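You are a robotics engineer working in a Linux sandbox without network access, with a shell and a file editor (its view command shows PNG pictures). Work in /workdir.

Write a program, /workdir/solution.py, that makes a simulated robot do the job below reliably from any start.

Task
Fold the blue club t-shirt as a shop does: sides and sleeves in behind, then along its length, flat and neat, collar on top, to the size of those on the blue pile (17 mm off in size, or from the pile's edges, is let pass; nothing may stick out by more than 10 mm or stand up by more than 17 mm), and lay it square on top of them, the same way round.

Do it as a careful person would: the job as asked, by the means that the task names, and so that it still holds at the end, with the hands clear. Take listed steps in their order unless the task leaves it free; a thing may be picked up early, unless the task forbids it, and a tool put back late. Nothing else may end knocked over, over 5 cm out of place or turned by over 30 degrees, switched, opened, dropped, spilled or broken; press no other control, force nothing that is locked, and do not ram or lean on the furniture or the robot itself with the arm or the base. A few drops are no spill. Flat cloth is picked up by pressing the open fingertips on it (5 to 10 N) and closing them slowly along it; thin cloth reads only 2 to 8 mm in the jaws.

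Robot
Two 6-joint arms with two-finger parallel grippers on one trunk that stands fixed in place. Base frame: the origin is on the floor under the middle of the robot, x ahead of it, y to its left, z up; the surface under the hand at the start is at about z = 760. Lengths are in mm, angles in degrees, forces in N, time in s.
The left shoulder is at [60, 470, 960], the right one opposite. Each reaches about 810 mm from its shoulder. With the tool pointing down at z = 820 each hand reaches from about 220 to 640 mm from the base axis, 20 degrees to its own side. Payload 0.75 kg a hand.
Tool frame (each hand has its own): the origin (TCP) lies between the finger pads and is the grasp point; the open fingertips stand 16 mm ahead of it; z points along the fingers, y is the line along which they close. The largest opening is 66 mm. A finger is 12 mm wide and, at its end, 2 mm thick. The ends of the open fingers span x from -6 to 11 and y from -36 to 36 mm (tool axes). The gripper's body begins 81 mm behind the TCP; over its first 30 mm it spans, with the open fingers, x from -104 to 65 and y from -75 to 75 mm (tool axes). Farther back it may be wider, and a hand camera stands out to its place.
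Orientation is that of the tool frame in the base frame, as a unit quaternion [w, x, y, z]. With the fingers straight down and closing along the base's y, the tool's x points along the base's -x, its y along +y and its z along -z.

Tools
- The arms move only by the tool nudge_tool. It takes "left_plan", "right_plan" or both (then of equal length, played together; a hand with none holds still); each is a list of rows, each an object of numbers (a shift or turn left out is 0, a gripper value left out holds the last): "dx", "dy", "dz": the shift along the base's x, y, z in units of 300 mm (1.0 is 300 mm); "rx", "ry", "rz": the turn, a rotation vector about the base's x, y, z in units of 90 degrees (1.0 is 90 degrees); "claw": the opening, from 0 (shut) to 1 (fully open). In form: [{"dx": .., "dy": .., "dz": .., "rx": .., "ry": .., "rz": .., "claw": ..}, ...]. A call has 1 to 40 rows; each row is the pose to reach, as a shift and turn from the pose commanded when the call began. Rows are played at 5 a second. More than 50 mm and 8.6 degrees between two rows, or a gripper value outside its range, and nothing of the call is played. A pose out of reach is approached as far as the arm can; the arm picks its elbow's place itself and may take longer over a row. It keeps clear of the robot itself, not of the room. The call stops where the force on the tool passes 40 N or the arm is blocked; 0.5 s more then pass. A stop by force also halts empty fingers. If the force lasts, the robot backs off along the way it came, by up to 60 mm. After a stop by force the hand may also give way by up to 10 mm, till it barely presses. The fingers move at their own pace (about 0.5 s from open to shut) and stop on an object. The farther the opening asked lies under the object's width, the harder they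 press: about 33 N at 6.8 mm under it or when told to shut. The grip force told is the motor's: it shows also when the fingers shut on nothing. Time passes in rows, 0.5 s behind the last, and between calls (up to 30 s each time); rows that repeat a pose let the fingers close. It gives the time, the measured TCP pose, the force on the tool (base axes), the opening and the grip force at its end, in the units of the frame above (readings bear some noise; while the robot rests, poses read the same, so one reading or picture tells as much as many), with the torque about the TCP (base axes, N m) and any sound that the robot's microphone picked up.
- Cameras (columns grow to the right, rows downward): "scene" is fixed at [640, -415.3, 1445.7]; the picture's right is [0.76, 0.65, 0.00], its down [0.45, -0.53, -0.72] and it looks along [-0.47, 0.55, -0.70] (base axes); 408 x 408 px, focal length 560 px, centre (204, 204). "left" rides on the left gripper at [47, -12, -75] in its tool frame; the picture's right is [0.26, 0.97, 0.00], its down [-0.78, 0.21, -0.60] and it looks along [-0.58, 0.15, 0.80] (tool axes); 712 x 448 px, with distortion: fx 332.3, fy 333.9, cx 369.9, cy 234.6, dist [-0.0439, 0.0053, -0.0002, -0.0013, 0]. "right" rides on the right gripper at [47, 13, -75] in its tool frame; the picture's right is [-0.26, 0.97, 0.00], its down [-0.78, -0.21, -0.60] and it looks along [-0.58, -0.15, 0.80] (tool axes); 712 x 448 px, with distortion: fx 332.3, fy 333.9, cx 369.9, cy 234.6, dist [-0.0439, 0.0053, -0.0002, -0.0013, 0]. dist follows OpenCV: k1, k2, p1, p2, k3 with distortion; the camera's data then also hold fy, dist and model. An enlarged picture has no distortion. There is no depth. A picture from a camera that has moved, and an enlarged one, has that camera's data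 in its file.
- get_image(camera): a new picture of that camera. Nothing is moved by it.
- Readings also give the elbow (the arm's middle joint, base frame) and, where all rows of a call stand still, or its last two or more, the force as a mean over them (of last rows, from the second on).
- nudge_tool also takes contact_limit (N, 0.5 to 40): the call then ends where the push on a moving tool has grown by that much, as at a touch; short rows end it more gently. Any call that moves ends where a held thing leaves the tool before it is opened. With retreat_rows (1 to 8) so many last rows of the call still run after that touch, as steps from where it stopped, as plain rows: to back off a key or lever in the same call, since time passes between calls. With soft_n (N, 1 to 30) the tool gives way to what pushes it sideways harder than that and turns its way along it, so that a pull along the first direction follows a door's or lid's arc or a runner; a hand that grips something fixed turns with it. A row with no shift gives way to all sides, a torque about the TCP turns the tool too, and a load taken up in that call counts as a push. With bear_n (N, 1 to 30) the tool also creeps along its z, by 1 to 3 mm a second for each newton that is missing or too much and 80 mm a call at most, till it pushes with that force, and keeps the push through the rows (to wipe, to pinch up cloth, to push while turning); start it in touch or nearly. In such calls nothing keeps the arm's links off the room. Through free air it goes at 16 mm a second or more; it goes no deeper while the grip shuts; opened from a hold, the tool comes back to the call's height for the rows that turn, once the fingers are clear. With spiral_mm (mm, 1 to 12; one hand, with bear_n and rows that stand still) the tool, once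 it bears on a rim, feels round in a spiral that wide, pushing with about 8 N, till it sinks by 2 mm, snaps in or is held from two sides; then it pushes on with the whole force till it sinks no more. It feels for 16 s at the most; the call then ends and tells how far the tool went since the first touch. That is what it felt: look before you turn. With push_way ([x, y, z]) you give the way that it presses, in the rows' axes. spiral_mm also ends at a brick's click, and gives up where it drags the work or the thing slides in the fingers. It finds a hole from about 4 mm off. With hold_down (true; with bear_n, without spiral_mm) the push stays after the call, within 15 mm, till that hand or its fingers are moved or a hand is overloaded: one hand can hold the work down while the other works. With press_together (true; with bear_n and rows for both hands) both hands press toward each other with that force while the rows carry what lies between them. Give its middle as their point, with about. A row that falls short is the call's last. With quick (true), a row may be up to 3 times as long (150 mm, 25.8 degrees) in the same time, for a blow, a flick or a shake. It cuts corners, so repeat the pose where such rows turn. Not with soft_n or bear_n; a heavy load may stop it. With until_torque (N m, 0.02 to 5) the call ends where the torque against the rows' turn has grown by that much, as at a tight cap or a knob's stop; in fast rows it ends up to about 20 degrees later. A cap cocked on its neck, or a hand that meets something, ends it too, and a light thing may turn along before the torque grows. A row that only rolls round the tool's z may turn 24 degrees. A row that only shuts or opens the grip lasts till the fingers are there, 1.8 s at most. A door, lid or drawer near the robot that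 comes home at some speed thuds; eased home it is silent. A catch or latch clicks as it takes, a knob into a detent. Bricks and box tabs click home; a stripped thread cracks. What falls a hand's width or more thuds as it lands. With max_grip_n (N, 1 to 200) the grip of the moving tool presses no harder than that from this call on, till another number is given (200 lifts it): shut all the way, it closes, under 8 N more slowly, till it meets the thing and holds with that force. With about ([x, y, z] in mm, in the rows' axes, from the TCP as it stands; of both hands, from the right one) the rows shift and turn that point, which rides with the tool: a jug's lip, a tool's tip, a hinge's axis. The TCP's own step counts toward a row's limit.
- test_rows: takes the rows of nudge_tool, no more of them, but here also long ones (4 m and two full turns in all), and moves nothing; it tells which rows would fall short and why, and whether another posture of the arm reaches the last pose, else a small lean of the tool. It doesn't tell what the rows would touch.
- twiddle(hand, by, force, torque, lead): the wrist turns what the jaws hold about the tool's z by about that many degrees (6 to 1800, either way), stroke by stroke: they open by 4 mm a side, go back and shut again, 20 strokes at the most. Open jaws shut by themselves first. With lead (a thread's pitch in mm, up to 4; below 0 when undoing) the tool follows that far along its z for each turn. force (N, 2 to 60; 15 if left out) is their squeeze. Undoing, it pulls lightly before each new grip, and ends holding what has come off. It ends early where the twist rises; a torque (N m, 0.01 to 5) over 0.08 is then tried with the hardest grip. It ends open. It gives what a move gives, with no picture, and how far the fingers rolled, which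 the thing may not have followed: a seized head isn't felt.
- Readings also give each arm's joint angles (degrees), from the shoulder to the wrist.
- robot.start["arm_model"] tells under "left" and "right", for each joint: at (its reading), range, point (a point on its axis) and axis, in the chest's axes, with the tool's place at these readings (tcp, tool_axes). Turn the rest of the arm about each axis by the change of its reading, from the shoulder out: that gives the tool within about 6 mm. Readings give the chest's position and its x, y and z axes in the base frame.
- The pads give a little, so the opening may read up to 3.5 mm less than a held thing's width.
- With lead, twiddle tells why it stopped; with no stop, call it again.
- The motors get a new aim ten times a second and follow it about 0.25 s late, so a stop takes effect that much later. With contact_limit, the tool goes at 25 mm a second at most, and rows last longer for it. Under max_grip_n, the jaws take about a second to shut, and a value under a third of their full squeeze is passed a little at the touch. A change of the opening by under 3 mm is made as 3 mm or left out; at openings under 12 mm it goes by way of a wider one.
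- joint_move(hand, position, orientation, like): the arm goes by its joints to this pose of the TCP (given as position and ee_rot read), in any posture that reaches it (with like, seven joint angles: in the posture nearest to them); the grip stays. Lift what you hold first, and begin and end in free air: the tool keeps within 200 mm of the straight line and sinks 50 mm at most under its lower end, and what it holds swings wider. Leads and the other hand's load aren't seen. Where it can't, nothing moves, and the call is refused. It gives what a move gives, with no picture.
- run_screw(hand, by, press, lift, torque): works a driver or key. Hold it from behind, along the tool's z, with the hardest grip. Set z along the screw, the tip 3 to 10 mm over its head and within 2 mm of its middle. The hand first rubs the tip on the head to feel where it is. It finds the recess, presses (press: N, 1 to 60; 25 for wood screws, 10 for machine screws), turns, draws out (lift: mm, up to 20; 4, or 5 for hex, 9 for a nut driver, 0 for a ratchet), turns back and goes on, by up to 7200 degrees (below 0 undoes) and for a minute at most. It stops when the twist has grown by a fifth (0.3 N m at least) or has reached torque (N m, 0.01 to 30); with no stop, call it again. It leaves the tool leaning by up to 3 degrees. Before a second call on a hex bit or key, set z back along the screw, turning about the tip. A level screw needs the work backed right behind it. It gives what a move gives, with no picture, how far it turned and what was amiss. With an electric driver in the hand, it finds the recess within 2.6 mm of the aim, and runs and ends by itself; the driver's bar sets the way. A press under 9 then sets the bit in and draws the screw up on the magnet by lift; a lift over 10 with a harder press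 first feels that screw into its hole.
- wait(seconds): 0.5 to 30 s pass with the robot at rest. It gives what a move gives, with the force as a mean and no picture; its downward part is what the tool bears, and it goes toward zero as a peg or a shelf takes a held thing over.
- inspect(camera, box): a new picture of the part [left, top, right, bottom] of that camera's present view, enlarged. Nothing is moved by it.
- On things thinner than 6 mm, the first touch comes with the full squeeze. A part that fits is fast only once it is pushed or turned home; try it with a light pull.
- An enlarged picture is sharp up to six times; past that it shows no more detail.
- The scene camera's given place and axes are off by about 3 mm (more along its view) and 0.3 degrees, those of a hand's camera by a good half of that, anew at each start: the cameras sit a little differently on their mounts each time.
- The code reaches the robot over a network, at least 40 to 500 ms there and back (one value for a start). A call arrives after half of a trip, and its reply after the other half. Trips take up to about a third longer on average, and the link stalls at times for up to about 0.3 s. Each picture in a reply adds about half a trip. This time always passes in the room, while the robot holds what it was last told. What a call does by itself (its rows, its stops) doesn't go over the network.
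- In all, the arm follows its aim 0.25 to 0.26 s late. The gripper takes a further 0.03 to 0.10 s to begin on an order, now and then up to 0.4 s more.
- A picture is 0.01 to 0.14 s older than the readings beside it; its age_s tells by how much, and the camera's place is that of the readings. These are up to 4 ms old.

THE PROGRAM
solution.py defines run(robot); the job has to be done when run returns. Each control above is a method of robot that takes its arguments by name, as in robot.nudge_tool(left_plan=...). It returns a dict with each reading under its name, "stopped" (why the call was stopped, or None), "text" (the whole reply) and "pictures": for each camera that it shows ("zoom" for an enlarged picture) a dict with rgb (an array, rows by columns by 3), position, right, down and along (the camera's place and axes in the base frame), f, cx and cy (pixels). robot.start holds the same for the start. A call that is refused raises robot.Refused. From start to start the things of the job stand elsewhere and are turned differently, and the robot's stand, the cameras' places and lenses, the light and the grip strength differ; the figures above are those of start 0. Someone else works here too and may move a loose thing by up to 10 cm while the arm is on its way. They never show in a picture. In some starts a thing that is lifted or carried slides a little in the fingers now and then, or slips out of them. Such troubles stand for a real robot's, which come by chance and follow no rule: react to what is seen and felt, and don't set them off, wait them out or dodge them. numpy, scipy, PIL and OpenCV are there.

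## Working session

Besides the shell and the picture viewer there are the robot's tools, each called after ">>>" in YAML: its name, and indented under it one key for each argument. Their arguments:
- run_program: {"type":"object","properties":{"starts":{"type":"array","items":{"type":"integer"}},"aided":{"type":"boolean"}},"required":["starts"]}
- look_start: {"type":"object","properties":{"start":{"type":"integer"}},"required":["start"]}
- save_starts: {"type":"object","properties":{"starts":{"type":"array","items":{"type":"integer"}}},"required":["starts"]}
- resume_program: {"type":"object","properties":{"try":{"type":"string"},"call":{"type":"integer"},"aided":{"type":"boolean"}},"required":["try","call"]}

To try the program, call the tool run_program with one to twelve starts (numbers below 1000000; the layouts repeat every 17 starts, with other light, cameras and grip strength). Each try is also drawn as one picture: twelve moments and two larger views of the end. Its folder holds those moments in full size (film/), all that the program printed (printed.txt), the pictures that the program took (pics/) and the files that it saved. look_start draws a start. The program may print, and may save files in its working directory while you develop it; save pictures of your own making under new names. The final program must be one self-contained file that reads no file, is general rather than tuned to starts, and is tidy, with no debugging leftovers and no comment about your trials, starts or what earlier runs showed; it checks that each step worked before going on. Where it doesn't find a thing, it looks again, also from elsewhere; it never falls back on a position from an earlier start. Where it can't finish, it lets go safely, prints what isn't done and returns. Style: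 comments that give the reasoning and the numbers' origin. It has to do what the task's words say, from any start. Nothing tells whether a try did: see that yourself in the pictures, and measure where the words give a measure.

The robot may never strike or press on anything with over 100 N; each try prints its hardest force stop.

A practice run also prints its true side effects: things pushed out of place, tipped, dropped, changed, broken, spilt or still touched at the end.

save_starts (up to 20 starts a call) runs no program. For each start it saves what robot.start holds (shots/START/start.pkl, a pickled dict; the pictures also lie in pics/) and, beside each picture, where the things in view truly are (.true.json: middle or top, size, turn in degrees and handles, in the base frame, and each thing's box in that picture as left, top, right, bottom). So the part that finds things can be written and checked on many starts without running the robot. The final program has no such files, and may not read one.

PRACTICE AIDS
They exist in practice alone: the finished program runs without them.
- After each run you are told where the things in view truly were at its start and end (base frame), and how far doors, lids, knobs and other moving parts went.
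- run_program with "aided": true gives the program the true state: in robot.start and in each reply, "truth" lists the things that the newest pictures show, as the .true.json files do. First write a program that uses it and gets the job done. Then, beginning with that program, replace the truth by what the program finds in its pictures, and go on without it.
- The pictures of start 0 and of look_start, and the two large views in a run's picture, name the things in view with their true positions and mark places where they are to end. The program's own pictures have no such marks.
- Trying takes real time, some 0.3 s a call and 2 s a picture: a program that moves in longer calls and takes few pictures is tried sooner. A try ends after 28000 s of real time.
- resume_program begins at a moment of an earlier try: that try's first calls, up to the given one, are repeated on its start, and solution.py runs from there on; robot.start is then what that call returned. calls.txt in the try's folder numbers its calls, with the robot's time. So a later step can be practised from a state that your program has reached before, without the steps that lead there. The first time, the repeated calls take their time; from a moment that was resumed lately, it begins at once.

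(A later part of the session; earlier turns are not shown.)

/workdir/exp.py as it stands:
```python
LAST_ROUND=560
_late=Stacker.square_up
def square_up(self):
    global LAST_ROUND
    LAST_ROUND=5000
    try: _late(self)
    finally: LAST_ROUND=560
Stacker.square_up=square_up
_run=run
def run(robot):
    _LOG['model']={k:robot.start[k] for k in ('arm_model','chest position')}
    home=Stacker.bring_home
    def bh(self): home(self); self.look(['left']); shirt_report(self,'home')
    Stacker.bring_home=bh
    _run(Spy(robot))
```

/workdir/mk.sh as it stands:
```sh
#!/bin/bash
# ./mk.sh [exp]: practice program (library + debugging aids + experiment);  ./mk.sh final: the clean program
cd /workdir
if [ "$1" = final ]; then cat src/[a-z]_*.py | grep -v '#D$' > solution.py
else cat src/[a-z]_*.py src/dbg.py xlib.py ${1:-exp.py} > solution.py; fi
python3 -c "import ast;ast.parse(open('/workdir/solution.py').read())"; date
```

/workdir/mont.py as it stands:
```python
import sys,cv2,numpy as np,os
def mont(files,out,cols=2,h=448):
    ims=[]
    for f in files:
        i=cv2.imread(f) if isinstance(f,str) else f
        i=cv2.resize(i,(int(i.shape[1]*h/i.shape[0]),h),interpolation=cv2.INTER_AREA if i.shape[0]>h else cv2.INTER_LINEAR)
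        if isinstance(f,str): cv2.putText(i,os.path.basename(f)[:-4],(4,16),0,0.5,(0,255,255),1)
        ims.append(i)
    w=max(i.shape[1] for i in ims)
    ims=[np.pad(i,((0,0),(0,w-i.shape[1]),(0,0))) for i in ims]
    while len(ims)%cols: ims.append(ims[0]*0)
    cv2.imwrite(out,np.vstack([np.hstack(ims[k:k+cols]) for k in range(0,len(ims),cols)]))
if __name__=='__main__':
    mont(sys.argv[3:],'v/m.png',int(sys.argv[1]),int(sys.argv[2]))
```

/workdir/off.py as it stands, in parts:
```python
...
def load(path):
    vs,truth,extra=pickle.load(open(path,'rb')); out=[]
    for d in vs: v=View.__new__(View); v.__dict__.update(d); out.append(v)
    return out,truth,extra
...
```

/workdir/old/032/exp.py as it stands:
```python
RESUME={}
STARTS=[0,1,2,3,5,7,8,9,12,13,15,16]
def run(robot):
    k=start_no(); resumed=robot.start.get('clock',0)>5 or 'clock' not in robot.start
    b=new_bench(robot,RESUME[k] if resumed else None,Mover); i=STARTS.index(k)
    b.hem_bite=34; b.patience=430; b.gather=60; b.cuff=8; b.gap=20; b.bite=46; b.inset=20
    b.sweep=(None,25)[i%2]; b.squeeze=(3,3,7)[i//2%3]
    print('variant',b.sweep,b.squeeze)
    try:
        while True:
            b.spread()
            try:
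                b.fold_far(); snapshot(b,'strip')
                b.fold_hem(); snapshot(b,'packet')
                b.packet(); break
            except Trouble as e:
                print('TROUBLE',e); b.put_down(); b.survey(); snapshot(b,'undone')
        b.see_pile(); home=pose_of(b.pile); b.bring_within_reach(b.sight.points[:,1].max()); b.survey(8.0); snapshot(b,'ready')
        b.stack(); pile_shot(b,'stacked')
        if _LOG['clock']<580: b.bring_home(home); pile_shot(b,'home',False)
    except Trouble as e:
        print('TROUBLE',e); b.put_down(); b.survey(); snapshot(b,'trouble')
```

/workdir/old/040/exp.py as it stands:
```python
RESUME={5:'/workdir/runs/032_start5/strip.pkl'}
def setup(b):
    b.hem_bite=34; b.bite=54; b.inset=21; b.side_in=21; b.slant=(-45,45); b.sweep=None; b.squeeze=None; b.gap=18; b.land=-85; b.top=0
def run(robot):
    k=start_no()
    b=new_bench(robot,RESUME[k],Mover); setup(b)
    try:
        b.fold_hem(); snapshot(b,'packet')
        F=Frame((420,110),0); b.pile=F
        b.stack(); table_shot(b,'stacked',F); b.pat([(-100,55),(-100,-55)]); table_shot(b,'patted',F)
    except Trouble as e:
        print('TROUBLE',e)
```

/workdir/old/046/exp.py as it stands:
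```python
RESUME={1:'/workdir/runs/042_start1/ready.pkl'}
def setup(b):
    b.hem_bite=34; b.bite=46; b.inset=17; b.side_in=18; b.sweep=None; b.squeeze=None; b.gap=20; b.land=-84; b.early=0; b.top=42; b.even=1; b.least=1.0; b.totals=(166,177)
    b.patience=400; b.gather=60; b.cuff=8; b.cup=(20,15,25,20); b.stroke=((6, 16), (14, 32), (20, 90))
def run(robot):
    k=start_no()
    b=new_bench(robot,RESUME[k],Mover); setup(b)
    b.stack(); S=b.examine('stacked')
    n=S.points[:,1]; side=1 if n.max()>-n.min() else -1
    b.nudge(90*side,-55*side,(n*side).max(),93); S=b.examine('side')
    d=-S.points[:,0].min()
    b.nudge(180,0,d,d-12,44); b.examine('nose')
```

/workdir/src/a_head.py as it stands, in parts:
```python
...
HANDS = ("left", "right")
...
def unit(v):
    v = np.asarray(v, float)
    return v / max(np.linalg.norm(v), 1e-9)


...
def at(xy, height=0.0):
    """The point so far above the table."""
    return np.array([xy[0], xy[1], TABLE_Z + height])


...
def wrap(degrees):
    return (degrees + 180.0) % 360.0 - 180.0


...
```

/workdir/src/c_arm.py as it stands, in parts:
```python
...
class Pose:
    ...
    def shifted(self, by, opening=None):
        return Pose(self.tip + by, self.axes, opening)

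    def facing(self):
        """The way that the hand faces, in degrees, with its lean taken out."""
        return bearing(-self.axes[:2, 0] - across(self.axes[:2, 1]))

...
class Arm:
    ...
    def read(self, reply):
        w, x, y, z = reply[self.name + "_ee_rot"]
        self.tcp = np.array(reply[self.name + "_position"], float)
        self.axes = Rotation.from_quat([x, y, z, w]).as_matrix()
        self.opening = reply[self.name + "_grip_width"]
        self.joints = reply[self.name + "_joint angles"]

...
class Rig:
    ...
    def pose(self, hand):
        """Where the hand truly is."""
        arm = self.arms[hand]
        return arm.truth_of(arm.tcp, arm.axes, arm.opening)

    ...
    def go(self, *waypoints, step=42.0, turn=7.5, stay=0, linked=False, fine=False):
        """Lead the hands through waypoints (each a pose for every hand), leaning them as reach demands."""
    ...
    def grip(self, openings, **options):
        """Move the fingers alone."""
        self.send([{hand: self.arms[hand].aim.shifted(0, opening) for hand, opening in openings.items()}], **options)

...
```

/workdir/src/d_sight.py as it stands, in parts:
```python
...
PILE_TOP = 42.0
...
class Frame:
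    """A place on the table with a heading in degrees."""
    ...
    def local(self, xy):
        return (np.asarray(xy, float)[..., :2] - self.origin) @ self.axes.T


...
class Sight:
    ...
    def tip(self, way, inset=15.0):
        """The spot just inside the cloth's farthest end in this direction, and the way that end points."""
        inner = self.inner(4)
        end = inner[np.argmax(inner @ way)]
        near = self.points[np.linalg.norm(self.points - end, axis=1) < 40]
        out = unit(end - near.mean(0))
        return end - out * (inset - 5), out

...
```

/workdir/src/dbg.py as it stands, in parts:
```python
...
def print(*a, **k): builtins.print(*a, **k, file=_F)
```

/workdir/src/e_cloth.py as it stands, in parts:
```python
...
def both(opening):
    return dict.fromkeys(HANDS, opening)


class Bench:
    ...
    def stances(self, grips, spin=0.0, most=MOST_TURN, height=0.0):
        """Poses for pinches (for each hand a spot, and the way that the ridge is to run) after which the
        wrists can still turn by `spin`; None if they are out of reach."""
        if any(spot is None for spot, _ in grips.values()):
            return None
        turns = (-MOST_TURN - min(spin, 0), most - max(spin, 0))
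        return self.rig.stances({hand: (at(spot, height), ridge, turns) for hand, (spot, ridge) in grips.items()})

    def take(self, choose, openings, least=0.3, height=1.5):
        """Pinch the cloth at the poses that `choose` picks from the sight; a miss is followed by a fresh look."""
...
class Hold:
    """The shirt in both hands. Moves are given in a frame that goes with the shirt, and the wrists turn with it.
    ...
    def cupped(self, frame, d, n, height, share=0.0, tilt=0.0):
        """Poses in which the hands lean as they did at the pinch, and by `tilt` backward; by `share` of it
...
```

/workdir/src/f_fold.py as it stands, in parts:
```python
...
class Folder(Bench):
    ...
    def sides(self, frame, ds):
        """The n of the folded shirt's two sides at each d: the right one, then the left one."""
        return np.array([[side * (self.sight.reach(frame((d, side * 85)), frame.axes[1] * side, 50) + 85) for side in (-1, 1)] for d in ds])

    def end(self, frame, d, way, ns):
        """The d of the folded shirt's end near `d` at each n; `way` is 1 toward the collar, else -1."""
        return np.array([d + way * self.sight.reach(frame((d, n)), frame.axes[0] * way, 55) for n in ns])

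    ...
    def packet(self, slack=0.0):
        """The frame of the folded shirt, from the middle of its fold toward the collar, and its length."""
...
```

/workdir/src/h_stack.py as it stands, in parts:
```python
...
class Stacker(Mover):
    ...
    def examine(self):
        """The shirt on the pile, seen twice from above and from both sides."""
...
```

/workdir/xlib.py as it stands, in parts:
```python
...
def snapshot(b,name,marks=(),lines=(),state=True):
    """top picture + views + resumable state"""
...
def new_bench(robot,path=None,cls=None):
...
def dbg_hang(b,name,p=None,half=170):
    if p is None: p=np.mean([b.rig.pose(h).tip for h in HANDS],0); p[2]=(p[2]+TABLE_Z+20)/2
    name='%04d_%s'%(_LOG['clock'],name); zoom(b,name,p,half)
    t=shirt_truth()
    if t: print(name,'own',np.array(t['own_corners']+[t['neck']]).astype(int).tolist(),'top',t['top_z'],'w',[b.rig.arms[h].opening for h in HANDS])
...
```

View /workdir/v/m.png

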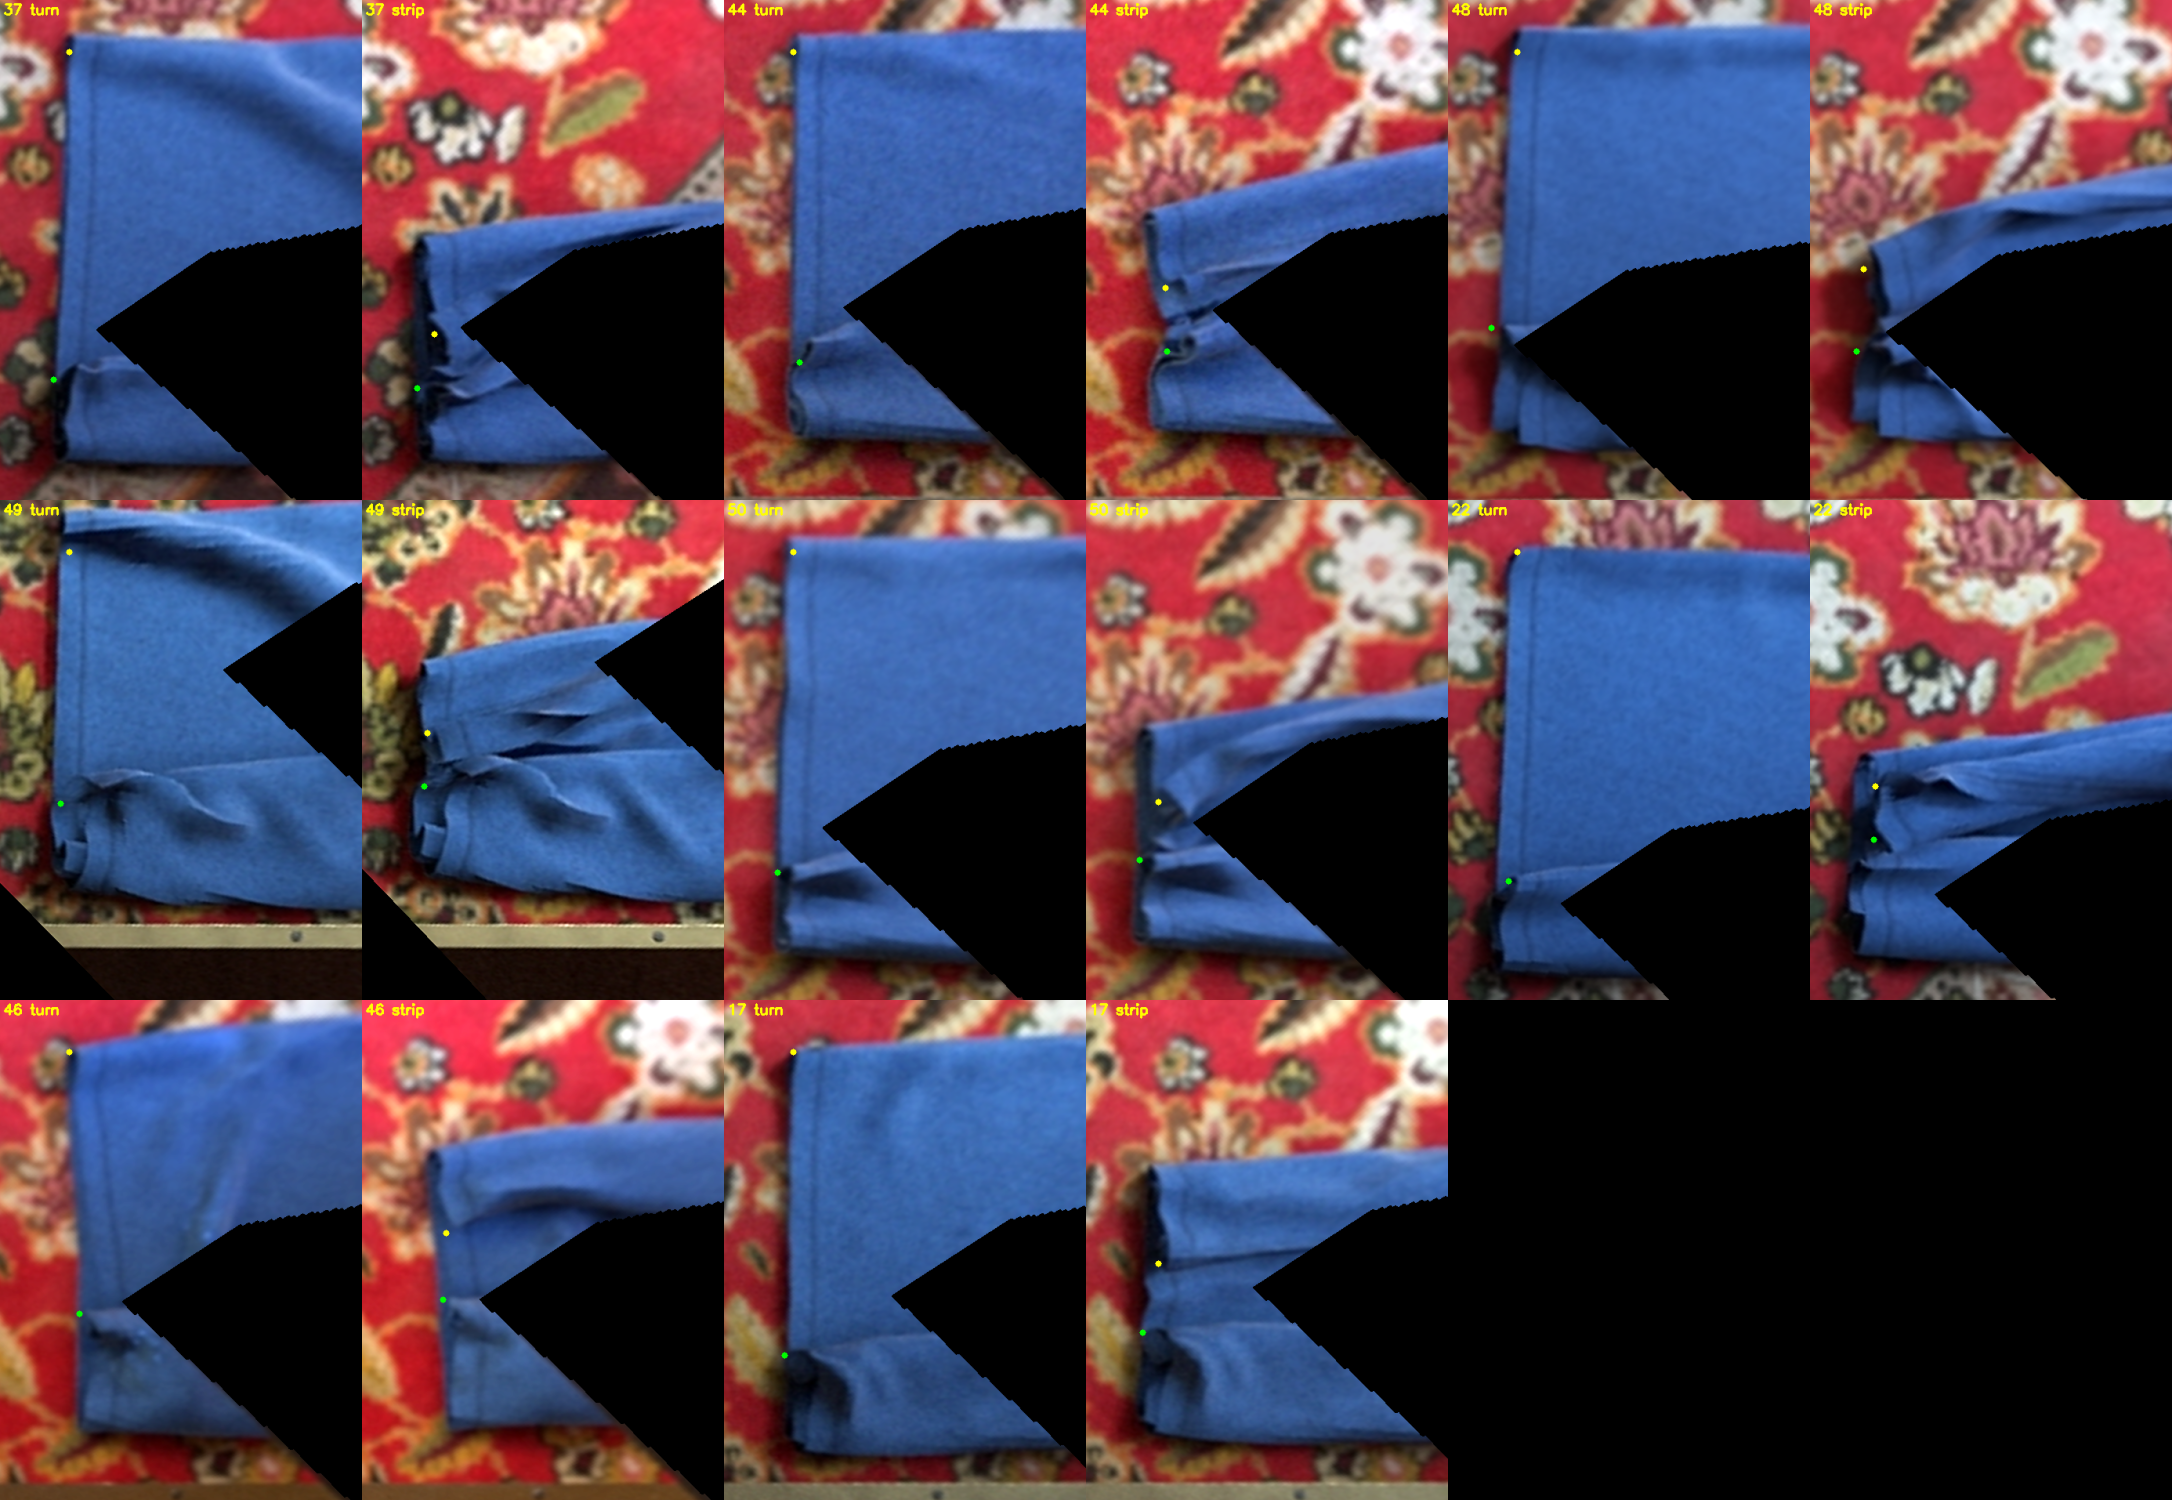

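```bash
cd /workdir && cp exp.py old/exp_whole.py && cat > exp_land.py <<'E'
def lift(self):
    packets = []
    def choose():
        frame, length = self.packet(slack=10.0)
        packets.append((frame, length))
        ns = self.sides(frame, (25, 35, 45)).mean(0) + (18, -18)
        ds = [np.median(self.end(frame, 0, -1, n * np.linspace(0.55, 1, 7))) + V.get('inset',17) for n in ns]
        return self.stances({hand: (frame((d, n)), frame.angle + 90) for hand, d, n in zip(HANDS, ds, ns)},
                            wrap(self.pile.angle + 180 - frame.angle) + 35, 90)
    self.take(choose, both(V.get('bite',46.0)), 1.0, V.get('depth',1.0))
    lying, length = packets[-1]
    hold = Hold(self, lying)
    n, ahead, free = hold.n + (-2, 2), hold.d - hold.d.mean(), length - 8
    print('DBG flip hold', hold.d, hold.n, 'length', length)
    laid = Frame(self.pile((28 - length / 2, 0)), self.pile.angle + 180)
    middle = Frame((lying((0.3 * free, 0)) + laid((-free, 0))) / 2, lying.angle + wrap(laid.angle - lying.angle) / 2)
    high = PILE_TOP + free + 20 - ahead
    self.rig.go(*(hold.cupped(frame, d, n, *rest) for frame, d, *rest in ((lying, hold.d, 45), (lying, 0.17 * free + 0.7 * ahead, 0.6 * free - 0.7 * ahead), (lying, 0.28 * free, 0.9 * free - ahead),
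          (lying, 0.3 * free, high), (middle, 0, high, 1, 20), (laid, -225, high - 4, 1, 20))), linked=True, step=22, stay=2)
    h=dict(hold.__dict__); h.pop('bench'); h.pop('rig')
    snapshot(self,'hung'); pickle.dump((h,length),open('hold.pkl','wb'))
    return hold,length
def land(self,hold,length):
    n, ahead = hold.n + (-2, 2), hold.d - hold.d.mean()
    laid = Frame(self.pile((V.get('at',28) - length / 2, 0)), self.pile.angle + 180)
    def places(path): return [(laid, d - ahead * np.clip(1 + d / 200, 0, 1), PILE_TOP + h - ahead * np.clip(h / 200, 0, 1), cup, tilt) for d,h,cup,tilt in path]
    for k,path in enumerate(V['paths']):
        way=places(path)
        self.rig.go(*(hold.cupped(frame, d, n, *rest) for frame, d, *rest in way), linked=True, step=V.get('step',18))
        dbg_hang(self, 'way%d'%k, at(self.pile((0, 0)), 90), 170)
    print('DBG landed', {h: (self.pile.local(self.rig.pose(h).tip), self.rig.pose(h).tip[2] - 802, self.rig.pose(h).axes[:, 2], round(self.rig.pose(h).facing())) for h in HANDS})
    self.loaded = True
    self.rig.grip(both(V.get('open',16.0)))
    self.rig.go(*({hand: self.rig.pose(hand).shifted(np.r_[laid.axes[0] * out, up], 30.0) for hand in HANDS}
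                  for out, up in V.get('away',((10, 14), (24, 30), (35, 90)))), step=14, fine=True)
def run(robot):
    print('VARIANT',V)
    b=new_bench(robot,V['state'],Stacker)
    if 'hung' in V['state']:
        h,length=pickle.load(open(os.path.dirname(V['state'])+'/hold.pkl','rb')); hold=Hold.__new__(Hold); hold.__dict__.update(h); hold.bench,hold.rig=b,b.rig
    else: hold,length=lift(b)
    land(b,hold,length)
    b.examine()
E
cat > var.sh <<'E'
#!/bin/bash
# ./var.sh BASE 'dict(...)': build an experiment with a variant
cd /workdir; (echo "V=$2"; cat $1) > exp_v.py; ./mk.sh exp_v.py
E
chmod +x var.sh; ./var.sh exp_land.py "dict(state='/workdir/runs/050_start46/0286_ready.pkl', at=36, paths=[[(-235,205,1,20),(-228,165,1,20),(-190,150,1,20),(-130,128,1,20)],[(-75,95,1,20),(-30,55,.5,20),(0,25,.2,20)]])"
```

```text
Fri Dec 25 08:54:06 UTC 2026
```

>>> resume_program:
  try: "050_start46"
  call: 131
  aided: true

```text
start 46: the program ran to its end; ended at 354 s after 26 calls; force stops 0; side effects: club pile was pushed out of place; picture: runs/051_start46/film.png
truly, at the start (base frame, mm): blue club t-shirt middle [456.0, -50.0, 782.0], its own corners (two of the hem, then the upper outer ends) [[507.0, -28.0, 763.0], [451.0, -55.0, 762.0], [425.0, 13.0, 761.0], [495.0, -166.0, 762.0]], the middle of its top edge [409.0, -83.0, 762.0], 22% lying open; folded club t-shirt middle [488.0, 257.0, 791.0], turned -72.0 degrees; folded club t-shirt middle [497.0, 267.0, 770.0], turned -74.0 degrees
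truly, at the end (base frame, mm): blue club t-shirt middle [406.0, 155.0, 816.0], its own corners (two of the hem, then the upper outer ends) [[499.0, 179.0, 804.0], [487.0, 63.0, 814.0], [428.0, 199.0, 815.0], [471.0, 156.0, 827.0]], the middle of its top edge [526.0, 162.0, 803.0], 29% lying open; folded club t-shirt middle [415.0, 157.0, 791.0], turned -90.0 degrees; folded club t-shirt middle [424.0, 158.0, 770.0], turned -93.0 degrees; towel-grip racket middle [624.0, 677.0, 773.0], turned 62.0 degrees
truly, parts that move: pliers handle turns from 0 (shut) to 32 (open) degrees: -0 at the start, -0 to -0 on the way, -0 at the end
```

```bash
cd /workdir; d=$(ls -d runs/051*); echo $d; grep -v '^   #' $d/log.txt | cut -c1-260; cat $d/printed.txt | tail -5; python3 mont.py 4 450 $d/z_*.png $d/*_exam.png
```

```text
runs/051_start46
VARIANT {'state': '/workdir/runs/050_start46/0286_ready.pkl', 'at': 36, 'paths': [[(-235, 205, 1, 20), (-228, 165, 1, 20), (-190, 150, 1, 20), (-130, 128, 1, 20)], [(-75, 95, 1, 20), (-30, 55, 0.5, 20), (0, 25, 0.2, 20)]]}
DBG packet [ 413.  -112.2] -86 width [184.5 184.5 180.  174.  171.  171. ] fold [-102. -103. -104. -105. -104.] collar [ 92.5 105.5 103.  101.  100.   98.   98.5 100.5 101.5 102.  104.5 111.  106. ]
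DBG pinch {'left': (array([ 0.7, -8.1,  7.7]), 6.3, 4, 44), 'right': (array([4.2, 5.2, 8.4]), 6.3, 4, 16)}
DBG flip hold [27.7 10.1] [-74.1  79.8] length 215.0
0314_hung truth [[522.0, 169.0, 847.0], [546.0, 89.0, 858.0], [549.0, 192.0, 921.0], [545.0, 146.0, 883.0], [541.0, 141.0, 836.0]] top 1052.0 open 0.09
state 0314_hung after call 139
0317_way0 own [[540, 173, 778], [528, 76, 785], [511, 195, 843], [540, 153, 811], [557, 153, 762]] top 953.0 w [5.5, 5.5]
0321_way1 own [[498, 179, 805], [487, 63, 814], [428, 199, 815], [471, 156, 828], [526, 162, 803]] top 853.0 w [5.5, 5.3]
DBG landed {'left': (array([-67.7,  73.4]), np.float64(31.163764407450913), array([ 0.2, -0.7, -0.7]), -94), 'right': (array([-80.6, -81.4]), np.float64(24.969951702857202), array([ 0.4,  0.1, -0.9]), -81)}
EXAM 0354_exam reach [116.  94. 114. 108.] tags [0. 0. 2. 0.] h 38.0 cork [-48.   9.] askew -2.2 far [-17, -62, 35, 27] located [1, 1, 1, 1, 1]
0354_exam pile [(array([415., 157.]), 0.0, 0, 791.0), (array([424., 158.]), -3.0, 0, 770.0)] seen [414.4 155.7   1.1] home [486.2 256.1  18.9]
0354_exam corners [[-96.0, 81.0], [-99.0, -90.0], [105.0, -83.0], [91.0, 99.0]] own [[84.0, 22.0], [72.0, -94.0], [13.0, 42.0], [56.0, -1.0]] neck [111.   5.] top 39.0
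0354_onpile truth [[499.0, 179.0, 804.0], [487.0, 63.0, 814.0], [428.0, 199.0, 815.0], [471.0, 156.0, 827.0], [526.0, 162.0, 803.0]] top 841.0 open 0.29
state 0354_onpile after call 157
```

View /workdir/v/m.png

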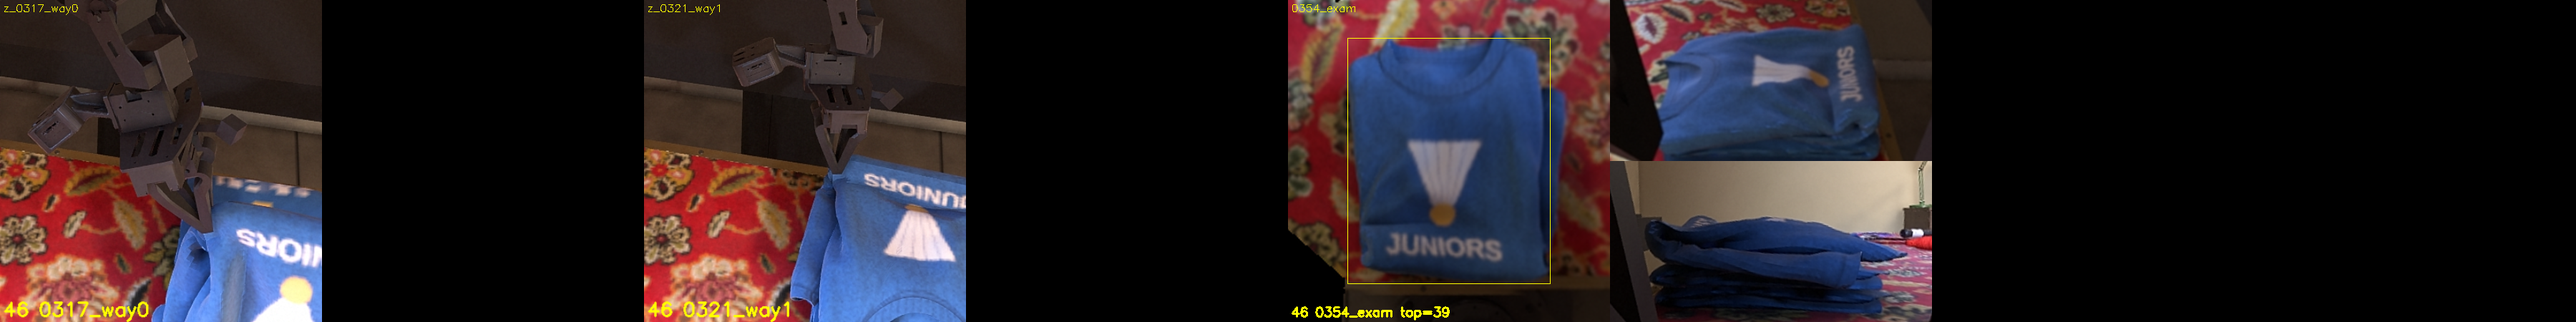

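```bash
cd /workdir && for s in 17 19 21 22 23 26 29 30 32; do echo -n "$s "; grep -v '^   #' runs/048_start$s/log.txt | grep -B1 "DBG far" | cut -c1-75 | tail -2 | tr '\n' ' '; grep -m1 "DBG strip" runs/048_start$s/log.txt | sed 's/.*widths//' | cut -c1-14; done
cat > res.sh <<'E'
#!/bin/bash
# ./res.sh RUN...: results of experiment runs
cd /workdir; F=""; for r in "$@"; do for d in runs/${r}_*; do echo "== $d"; grep -E "^EXAM|_exam corners|TROUBLE|DBG landed|DBG close" $d/log.txt | sed -E 's/np.float64\(([0-9]+)\.[0-9]+\)/\1/g; s/array//g; s/located.*//' | cut -c1-230; tail -n 3 $d/printed.txt; F="$F $(ls $d/*_exam.png | head -1)"; done; done; python3 mont.py 2 450 $F; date
E
chmod +x res.sh
./var.sh exp_land.py "dict(state='/workdir/runs/051_start46/0314_hung.pkl', at=40, paths=[[(-235,205,1,20),(-228,165,1,20),(-190,150,1,20),(-130,128,1,20),(-75,100,1,20),(-30,75,.5,20),(-5,55,.2,20)]], open=24., away=((6,10),(14,30),(25,80)))"
```

```text
17 DBG pinch {'left': (array([ 0.3, -3.4,  5.9]), 2.8, -90, 36), 'right': (arr DBG far hold [ 15.3 306.8] [140.4 244.2] fold [ 90.5 109.6]  [159.  165.  
19 DBG pinch {'left': (array([ 1.8, -3.4,  7.7]), 2.3, -85, 40), 'right': (arr DBG far hold [ 20.1 296.8] [147.9 238.5] fold [82.5 97.1]  [156.  165.  
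21 DBG pinch {'left': (array([-1.8, -5. ,  7.5]), 2.0, -83, 48), 'right': (arr DBG far hold [ 25.9 285.4] [150.7 232.3] fold [ 83.  112.2]  [153.  172.  
22 DBG pinch {'left': (array([ 1.8, -1. ,  8.3]), 2.7, -86, 40), 'right': (arr DBG far hold [  7.7 298.9] [146.9 236.9] fold [ 83.2 100.1]  [124.5 132.  
23 DBG pinch {'left': (array([-1.4, -5.8, 10. ]), 2.6, -83, 16), 'right': (arr DBG far hold [ 12.2 317.4] [125.2 232.1] fold [98.1 91.1]  [168.  173.  
26 DBG pinch {'left': (array([-0.2, -2.3,  8.2]), 3.1, -85, 36), 'right': (arr DBG far hold [ 19.6 297.9] [138.6 230.6] fold [ 90.8 100.5]  [158.5 166.5 
29 DBG pinch {'left': (array([ 0.9, -0.4,  4.6]), 2.9, -85, 24), 'right': (arr DBG far hold [  5.7 310.8] [141.  232.6] fold [88.9 99.1]  [148.5 160.5 
30 DBG pinch {'left': (array([ 1.4, -1.6,  7.1]), 2.9, -83, 48), 'right': (arr DBG far hold [  9.8 309.4] [139.1 240.9] fold [ 98.3 109.1]  [154.5 165.  
32 DBG pinch {'left': (array([ 1.7, -1.8,  7.3]), 2.6, -64, 48), 'right': (arr DBG far hold [  6.6 290.6] [150.  230.9] fold [ 83.5 118.4]  [136.  145.  
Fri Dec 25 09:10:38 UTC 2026
```

>>> resume_program:
  try: "051_start46"
  call: 139
  aided: true

```text
start 46: the program ran to its end; ended at 350 s after 15 calls; force stops 0; side effects: club pile was pushed out of place; picture: runs/052_start46/film.png
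truly, at the start (base frame, mm): blue club t-shirt middle [456.0, -50.0, 782.0], its own corners (two of the hem, then the upper outer ends) [[507.0, -28.0, 763.0], [451.0, -55.0, 762.0], [425.0, 13.0, 761.0], [495.0, -166.0, 762.0]], the middle of its top edge [409.0, -83.0, 762.0], 22% lying open; folded club t-shirt middle [488.0, 257.0, 791.0], turned -72.0 degrees; folded club t-shirt middle [497.0, 267.0, 770.0], turned -74.0 degrees
truly, at the end (base frame, mm): blue club t-shirt middle [406.0, 155.0, 815.0], its own corners (two of the hem, then the upper outer ends) [[500.0, 169.0, 809.0], [483.0, 62.0, 811.0], [429.0, 200.0, 816.0], [477.0, 157.0, 824.0]], the middle of its top edge [529.0, 160.0, 802.0], 30% lying open; folded club t-shirt middle [415.0, 157.0, 791.0], turned -90.0 degrees; folded club t-shirt middle [424.0, 158.0, 770.0], turned -93.0 degrees
```

```bash
cd /workdir && ./var.sh exp_land.py "dict(state='/workdir/runs/051_start46/0314_hung.pkl', at=34, paths=[[(-235,205,1,20),(-228,165,1,20),(-190,150,1,25),(-130,128,1,32),(-75,98,1,40),(-30,65,.5,45),(0,38,.2,45)]], open=24., away=((16,16),(30,34),(45,80)))"
```

```text
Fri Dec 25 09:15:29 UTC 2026
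```

>>> resume_program:
  try: "051_start46"
  call: 139
  aided: true

```text
start 46: the program crashed; ended at 322 s after 4 calls; force stops 0; side effects: club pile was pushed out of place; club tee is still touched; picture: runs/053_start46/film.png
truly, at the start (base frame, mm): blue club t-shirt middle [456.0, -50.0, 782.0], its own corners (two of the hem, then the upper outer ends) [[507.0, -28.0, 763.0], [451.0, -55.0, 762.0], [425.0, 13.0, 761.0], [495.0, -166.0, 762.0]], the middle of its top edge [409.0, -83.0, 762.0], 22% lying open; folded club t-shirt middle [488.0, 257.0, 791.0], turned -72.0 degrees; folded club t-shirt middle [497.0, 267.0, 770.0], turned -74.0 degrees
truly, at the end (base frame, mm): blue club t-shirt middle [462.0, 156.0, 846.0], its own corners (two of the hem, then the upper outer ends) [[535.0, 172.0, 800.0], [532.0, 73.0, 794.0], [466.0, 198.0, 825.0], [522.0, 160.0, 819.0]], the middle of its top edge [546.0, 165.0, 772.0], 20% lying open; folded club t-shirt middle [415.0, 157.0, 791.0], turned -90.0 degrees; folded club t-shirt middle [424.0, 158.0, 770.0], turned -93.0 degrees
Traceback (most recent call last):
  File "solution.py", line 2046, in run
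    land(b,hold,length)
    ~~~~^^^^^^^^^^^^^^^
  File "solution.py", line 2033, in land
    self.rig.go(*(hold.cupped(frame, d, n, *rest) for frame, d, *rest in way), linked=True, step=V.get('step',18))
    ~~~~~~~~~~~^^^^^^^^^^^^^^^^^^^^^^^^^^^^^^^^^^^^^^^^^^^^^^^^^^^^^^^^^^^^^^^^^^^^^^^^^^^^^^^^^^^^^^^^^^^^^^^^^^^
  File "solution.py", line 682, in go
    self.play({hand: [row[hand] for row in rows + rows[-1:] * stay] for hand in last}, fine)
    ~~~~~~~~~^^^^^^^^^^^^^^^^^^^^^^^^^^^^^^^^^^^^^^^^^^^^^^^^^^^^^^^^^^^^^^^^^^^^^^^^^^^^^^^
  File "solution.py", line 641, in play
    raise Trouble("an arm has fallen short")
<run_path>.Trouble: an arm has fallen short
```

```bash
cd /workdir && ./res.sh 051 052 053
```

```text
== runs/051_start46
DBG landed {'left': (([-67.7,  73.4]), 31, ([ 0.2, -0.7, -0.7]), -94), 'right': (([-80.6, -81.4]), 24, ([ 0.4,  0.1, -0.9]), -81)}
EXAM 0354_exam reach [116.  94. 114. 108.] tags [0. 0. 2. 0.] h 38.0 cork [-48.   9.] askew -2.2 far [-17, -62, 35, 27] 
0354_exam corners [[-96.0, 81.0], [-99.0, -90.0], [105.0, -83.0], [91.0, 99.0]] own [[84.0, 22.0], [72.0, -94.0], [13.0, 42.0], [56.0, -1.0]] neck [111.   5.] top 39.0
== runs/052_start46
DBG landed {'left': (([-56.5,  71.8]), 60, ([ 0.2, -0.8, -0.6]), -95), 'right': (([-72. , -79.8]), 54, ([ 0.4,  0.1, -0.9]), -81)}
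EXAM 0350_exam reach [114.  94. 116. 106.] tags [0. 0. 2. 0.] h 42.0 cork [-46.   8.] askew -1.7 far [13, -67, 36, 17] 
0350_exam corners [[-94.0, 83.0], [-103.0, -85.0], [104.0, -85.0], [94.0, 99.0]] own [[85.0, 12.0], [68.0, -95.0], [14.0, 43.0], [62.0, 0.0]] neck [114.   3.] top 44.0
== runs/053_start46
  File "solution.py", line 641, in play
    raise Trouble("an arm has fallen short")
<run_path>.Trouble: an arm has fallen short
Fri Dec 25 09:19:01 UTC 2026ls: cannot access 'runs/053_start46/*_exam.png': No such file or directory
```

View /workdir/v/m.png

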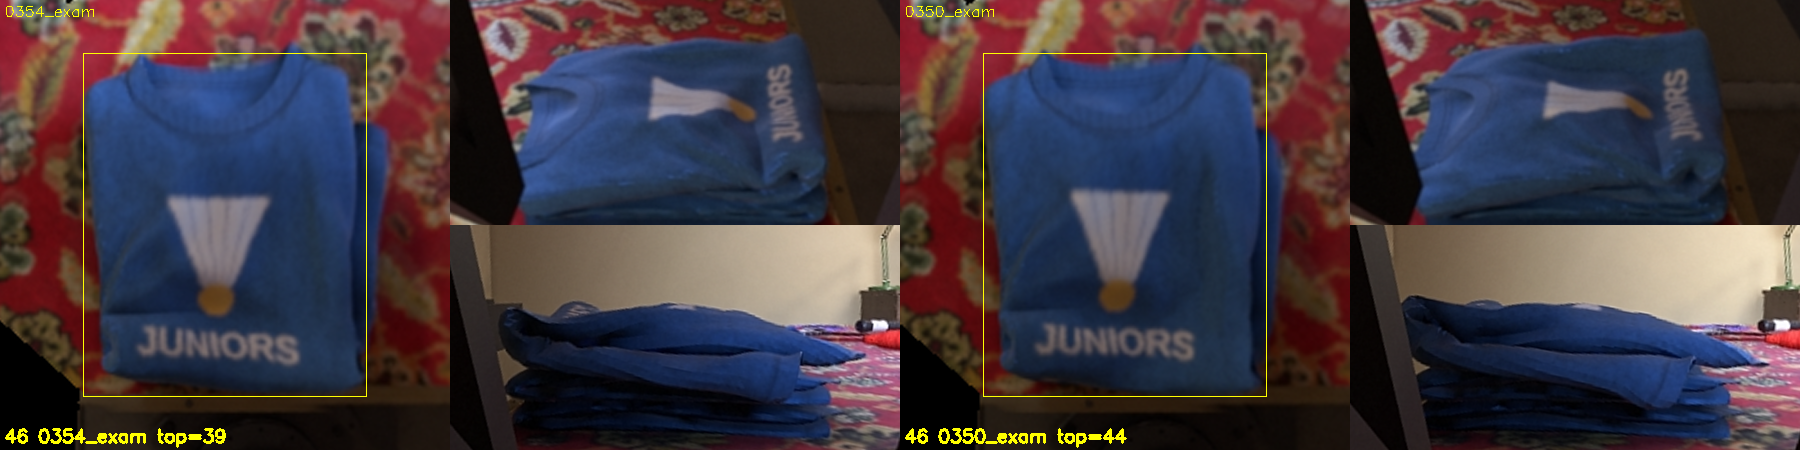

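```bash
cd /workdir && python3 - <<'E'
s=open('exp_land.py').read()
s=s.replace("{hand: (frame((d, n)), frame.angle + 90) for","{hand: (frame((d, n)) + V.get('comp',0) * unit(self.rig.arms[hand].shoulder[:2] - frame((d, n))), frame.angle + 90) for")
s=s.replace("        dbg_hang(self, 'way%d'%k, at(self.pile((0, 0)), 90), 170)\n","")
open('exp_land.py','w').write(s)
E
./var.sh exp_land.py "dict(state='/workdir/runs/051_start46/0314_hung.pkl', at=38, paths=[[(-235,205,1,20),(-228,165,1,20),(-190,150,1,20),(-130,128,1,20),(-75,95,1,20),(-30,55,.5,20),(0,18,.2,20)]], open=22., away=((12,5),(26,10),(40,18),(50,35),(52,90)))"
```

```text
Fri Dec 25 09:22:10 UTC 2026
```

>>> resume_program:
  try: "051_start46"
  call: 139
  aided: true

```text
start 46: the program ran to its end; ended at 351 s after 13 calls; force stops 0; side effects: club pile was pushed out of place; picture: runs/054_start46/film.png
truly, at the start (base frame, mm): blue club t-shirt middle [456.0, -50.0, 782.0], its own corners (two of the hem, then the upper outer ends) [[507.0, -28.0, 763.0], [451.0, -55.0, 762.0], [425.0, 13.0, 761.0], [495.0, -166.0, 762.0]], the middle of its top edge [409.0, -83.0, 762.0], 22% lying open; folded club t-shirt middle [488.0, 257.0, 791.0], turned -72.0 degrees; folded club t-shirt middle [497.0, 267.0, 770.0], turned -74.0 degrees
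truly, at the end (base frame, mm): blue club t-shirt middle [411.0, 154.0, 815.0], its own corners (two of the hem, then the upper outer ends) [[503.0, 168.0, 810.0], [498.0, 68.0, 811.0], [433.0, 201.0, 815.0], [477.0, 155.0, 827.0]], the middle of its top edge [527.0, 155.0, 803.0], 29% lying open; folded club t-shirt middle [415.0, 157.0, 791.0], turned -90.0 degrees; folded club t-shirt middle [424.0, 158.0, 770.0], turned -93.0 degrees
```

```bash
cd /workdir && ./var.sh exp_land.py "dict(state='/workdir/runs/050_start46/0286_ready.pkl', comp=7, inset=13, bite=42., at=32, paths=[[(-235,205,1,20),(-228,165,1,20),(-190,150,1,20),(-130,128,1,20),(-75,95,1,20),(-30,55,.5,20),(0,22,.2,20)]])"
```

```text
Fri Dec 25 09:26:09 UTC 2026
```

>>> resume_program:
  try: "050_start46"
  call: 131
  aided: true

```text
start 46: the program ran to its end; ended at 345 s after 21 calls; force stops 0; side effects: club pile was pushed out of place; picture: runs/055_start46/film.png
truly, at the start (base frame, mm): blue club t-shirt middle [456.0, -50.0, 782.0], its own corners (two of the hem, then the upper outer ends) [[507.0, -28.0, 763.0], [451.0, -55.0, 762.0], [425.0, 13.0, 761.0], [495.0, -166.0, 762.0]], the middle of its top edge [409.0, -83.0, 762.0], 22% lying open; folded club t-shirt middle [488.0, 257.0, 791.0], turned -72.0 degrees; folded club t-shirt middle [497.0, 267.0, 770.0], turned -74.0 degrees
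truly, at the end (base frame, mm): blue club t-shirt middle [414.0, 155.0, 816.0], its own corners (two of the hem, then the upper outer ends) [[498.0, 182.0, 808.0], [504.0, 81.0, 810.0], [438.0, 195.0, 816.0], [484.0, 158.0, 827.0]], the middle of its top edge [532.0, 154.0, 801.0], 28% lying open; folded club t-shirt middle [415.0, 157.0, 791.0], turned -90.0 degrees; folded club t-shirt middle [424.0, 158.0, 770.0], turned -93.0 degrees
```

```bash
cd /workdir && ./res.sh 054 055; grep -h "DBG pinch\|flip hold" runs/055*/log.txt
```

```text
== runs/054_start46
DBG landed {'left': (([-64. ,  72.7]), 22, ([ 0.2, -0.7, -0.7]), -94), 'right': (([-77., -82.]), 18, ([ 0.4,  0.1, -0.9]), -81)}
EXAM 0350_exam reach [116.  92. 110. 108.] tags [0. 0. 0. 0.] h 34.0 cork [-48.   6.] askew -2.8 far [-21, -62, 37, 45] 
0350_exam corners [[-94.0, 80.0], [-101.0, -92.0], [106.0, -88.0], [96.0, 95.0]] own [[88.0, 11.0], [83.0, -89.0], [18.0, 44.0], [62.0, -2.0]] neck [112.  -2.] top 35.0
== runs/055_start46
DBG landed {'left': (([-80.2,  75. ]), 28, ([ 0.2, -0.6, -0.8]), -93), 'right': (([-74.3, -76.3]), 20, ([ 0.4,  0.1, -0.9]), -81)}
EXAM 0345_exam reach [116.  92. 106. 100.] tags [0. 0. 0. 0.] h 38.0 cork [-40.   0.] askew -1.9 far [-18, -63, 32, 46] 
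0345_exam corners [[-95.0, 78.0], [-94.0, -89.0], [113.0, -78.0], [102.0, 94.0]] own [[83.0, 25.0], [89.0, -76.0], [23.0, 38.0], [69.0, 1.0]] neck [117.  -3.] top 36.0
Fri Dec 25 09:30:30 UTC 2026
DBG pinch {'left': (array([ 1.5, -2.1,  5.3]), 4.8, 4, 36), 'right': (array([4.4, 1.4, 8.3]), 7.0, 14, 12)}
DBG flip hold [11.3 14.8] [-75.8  74.5] length 215.0
```

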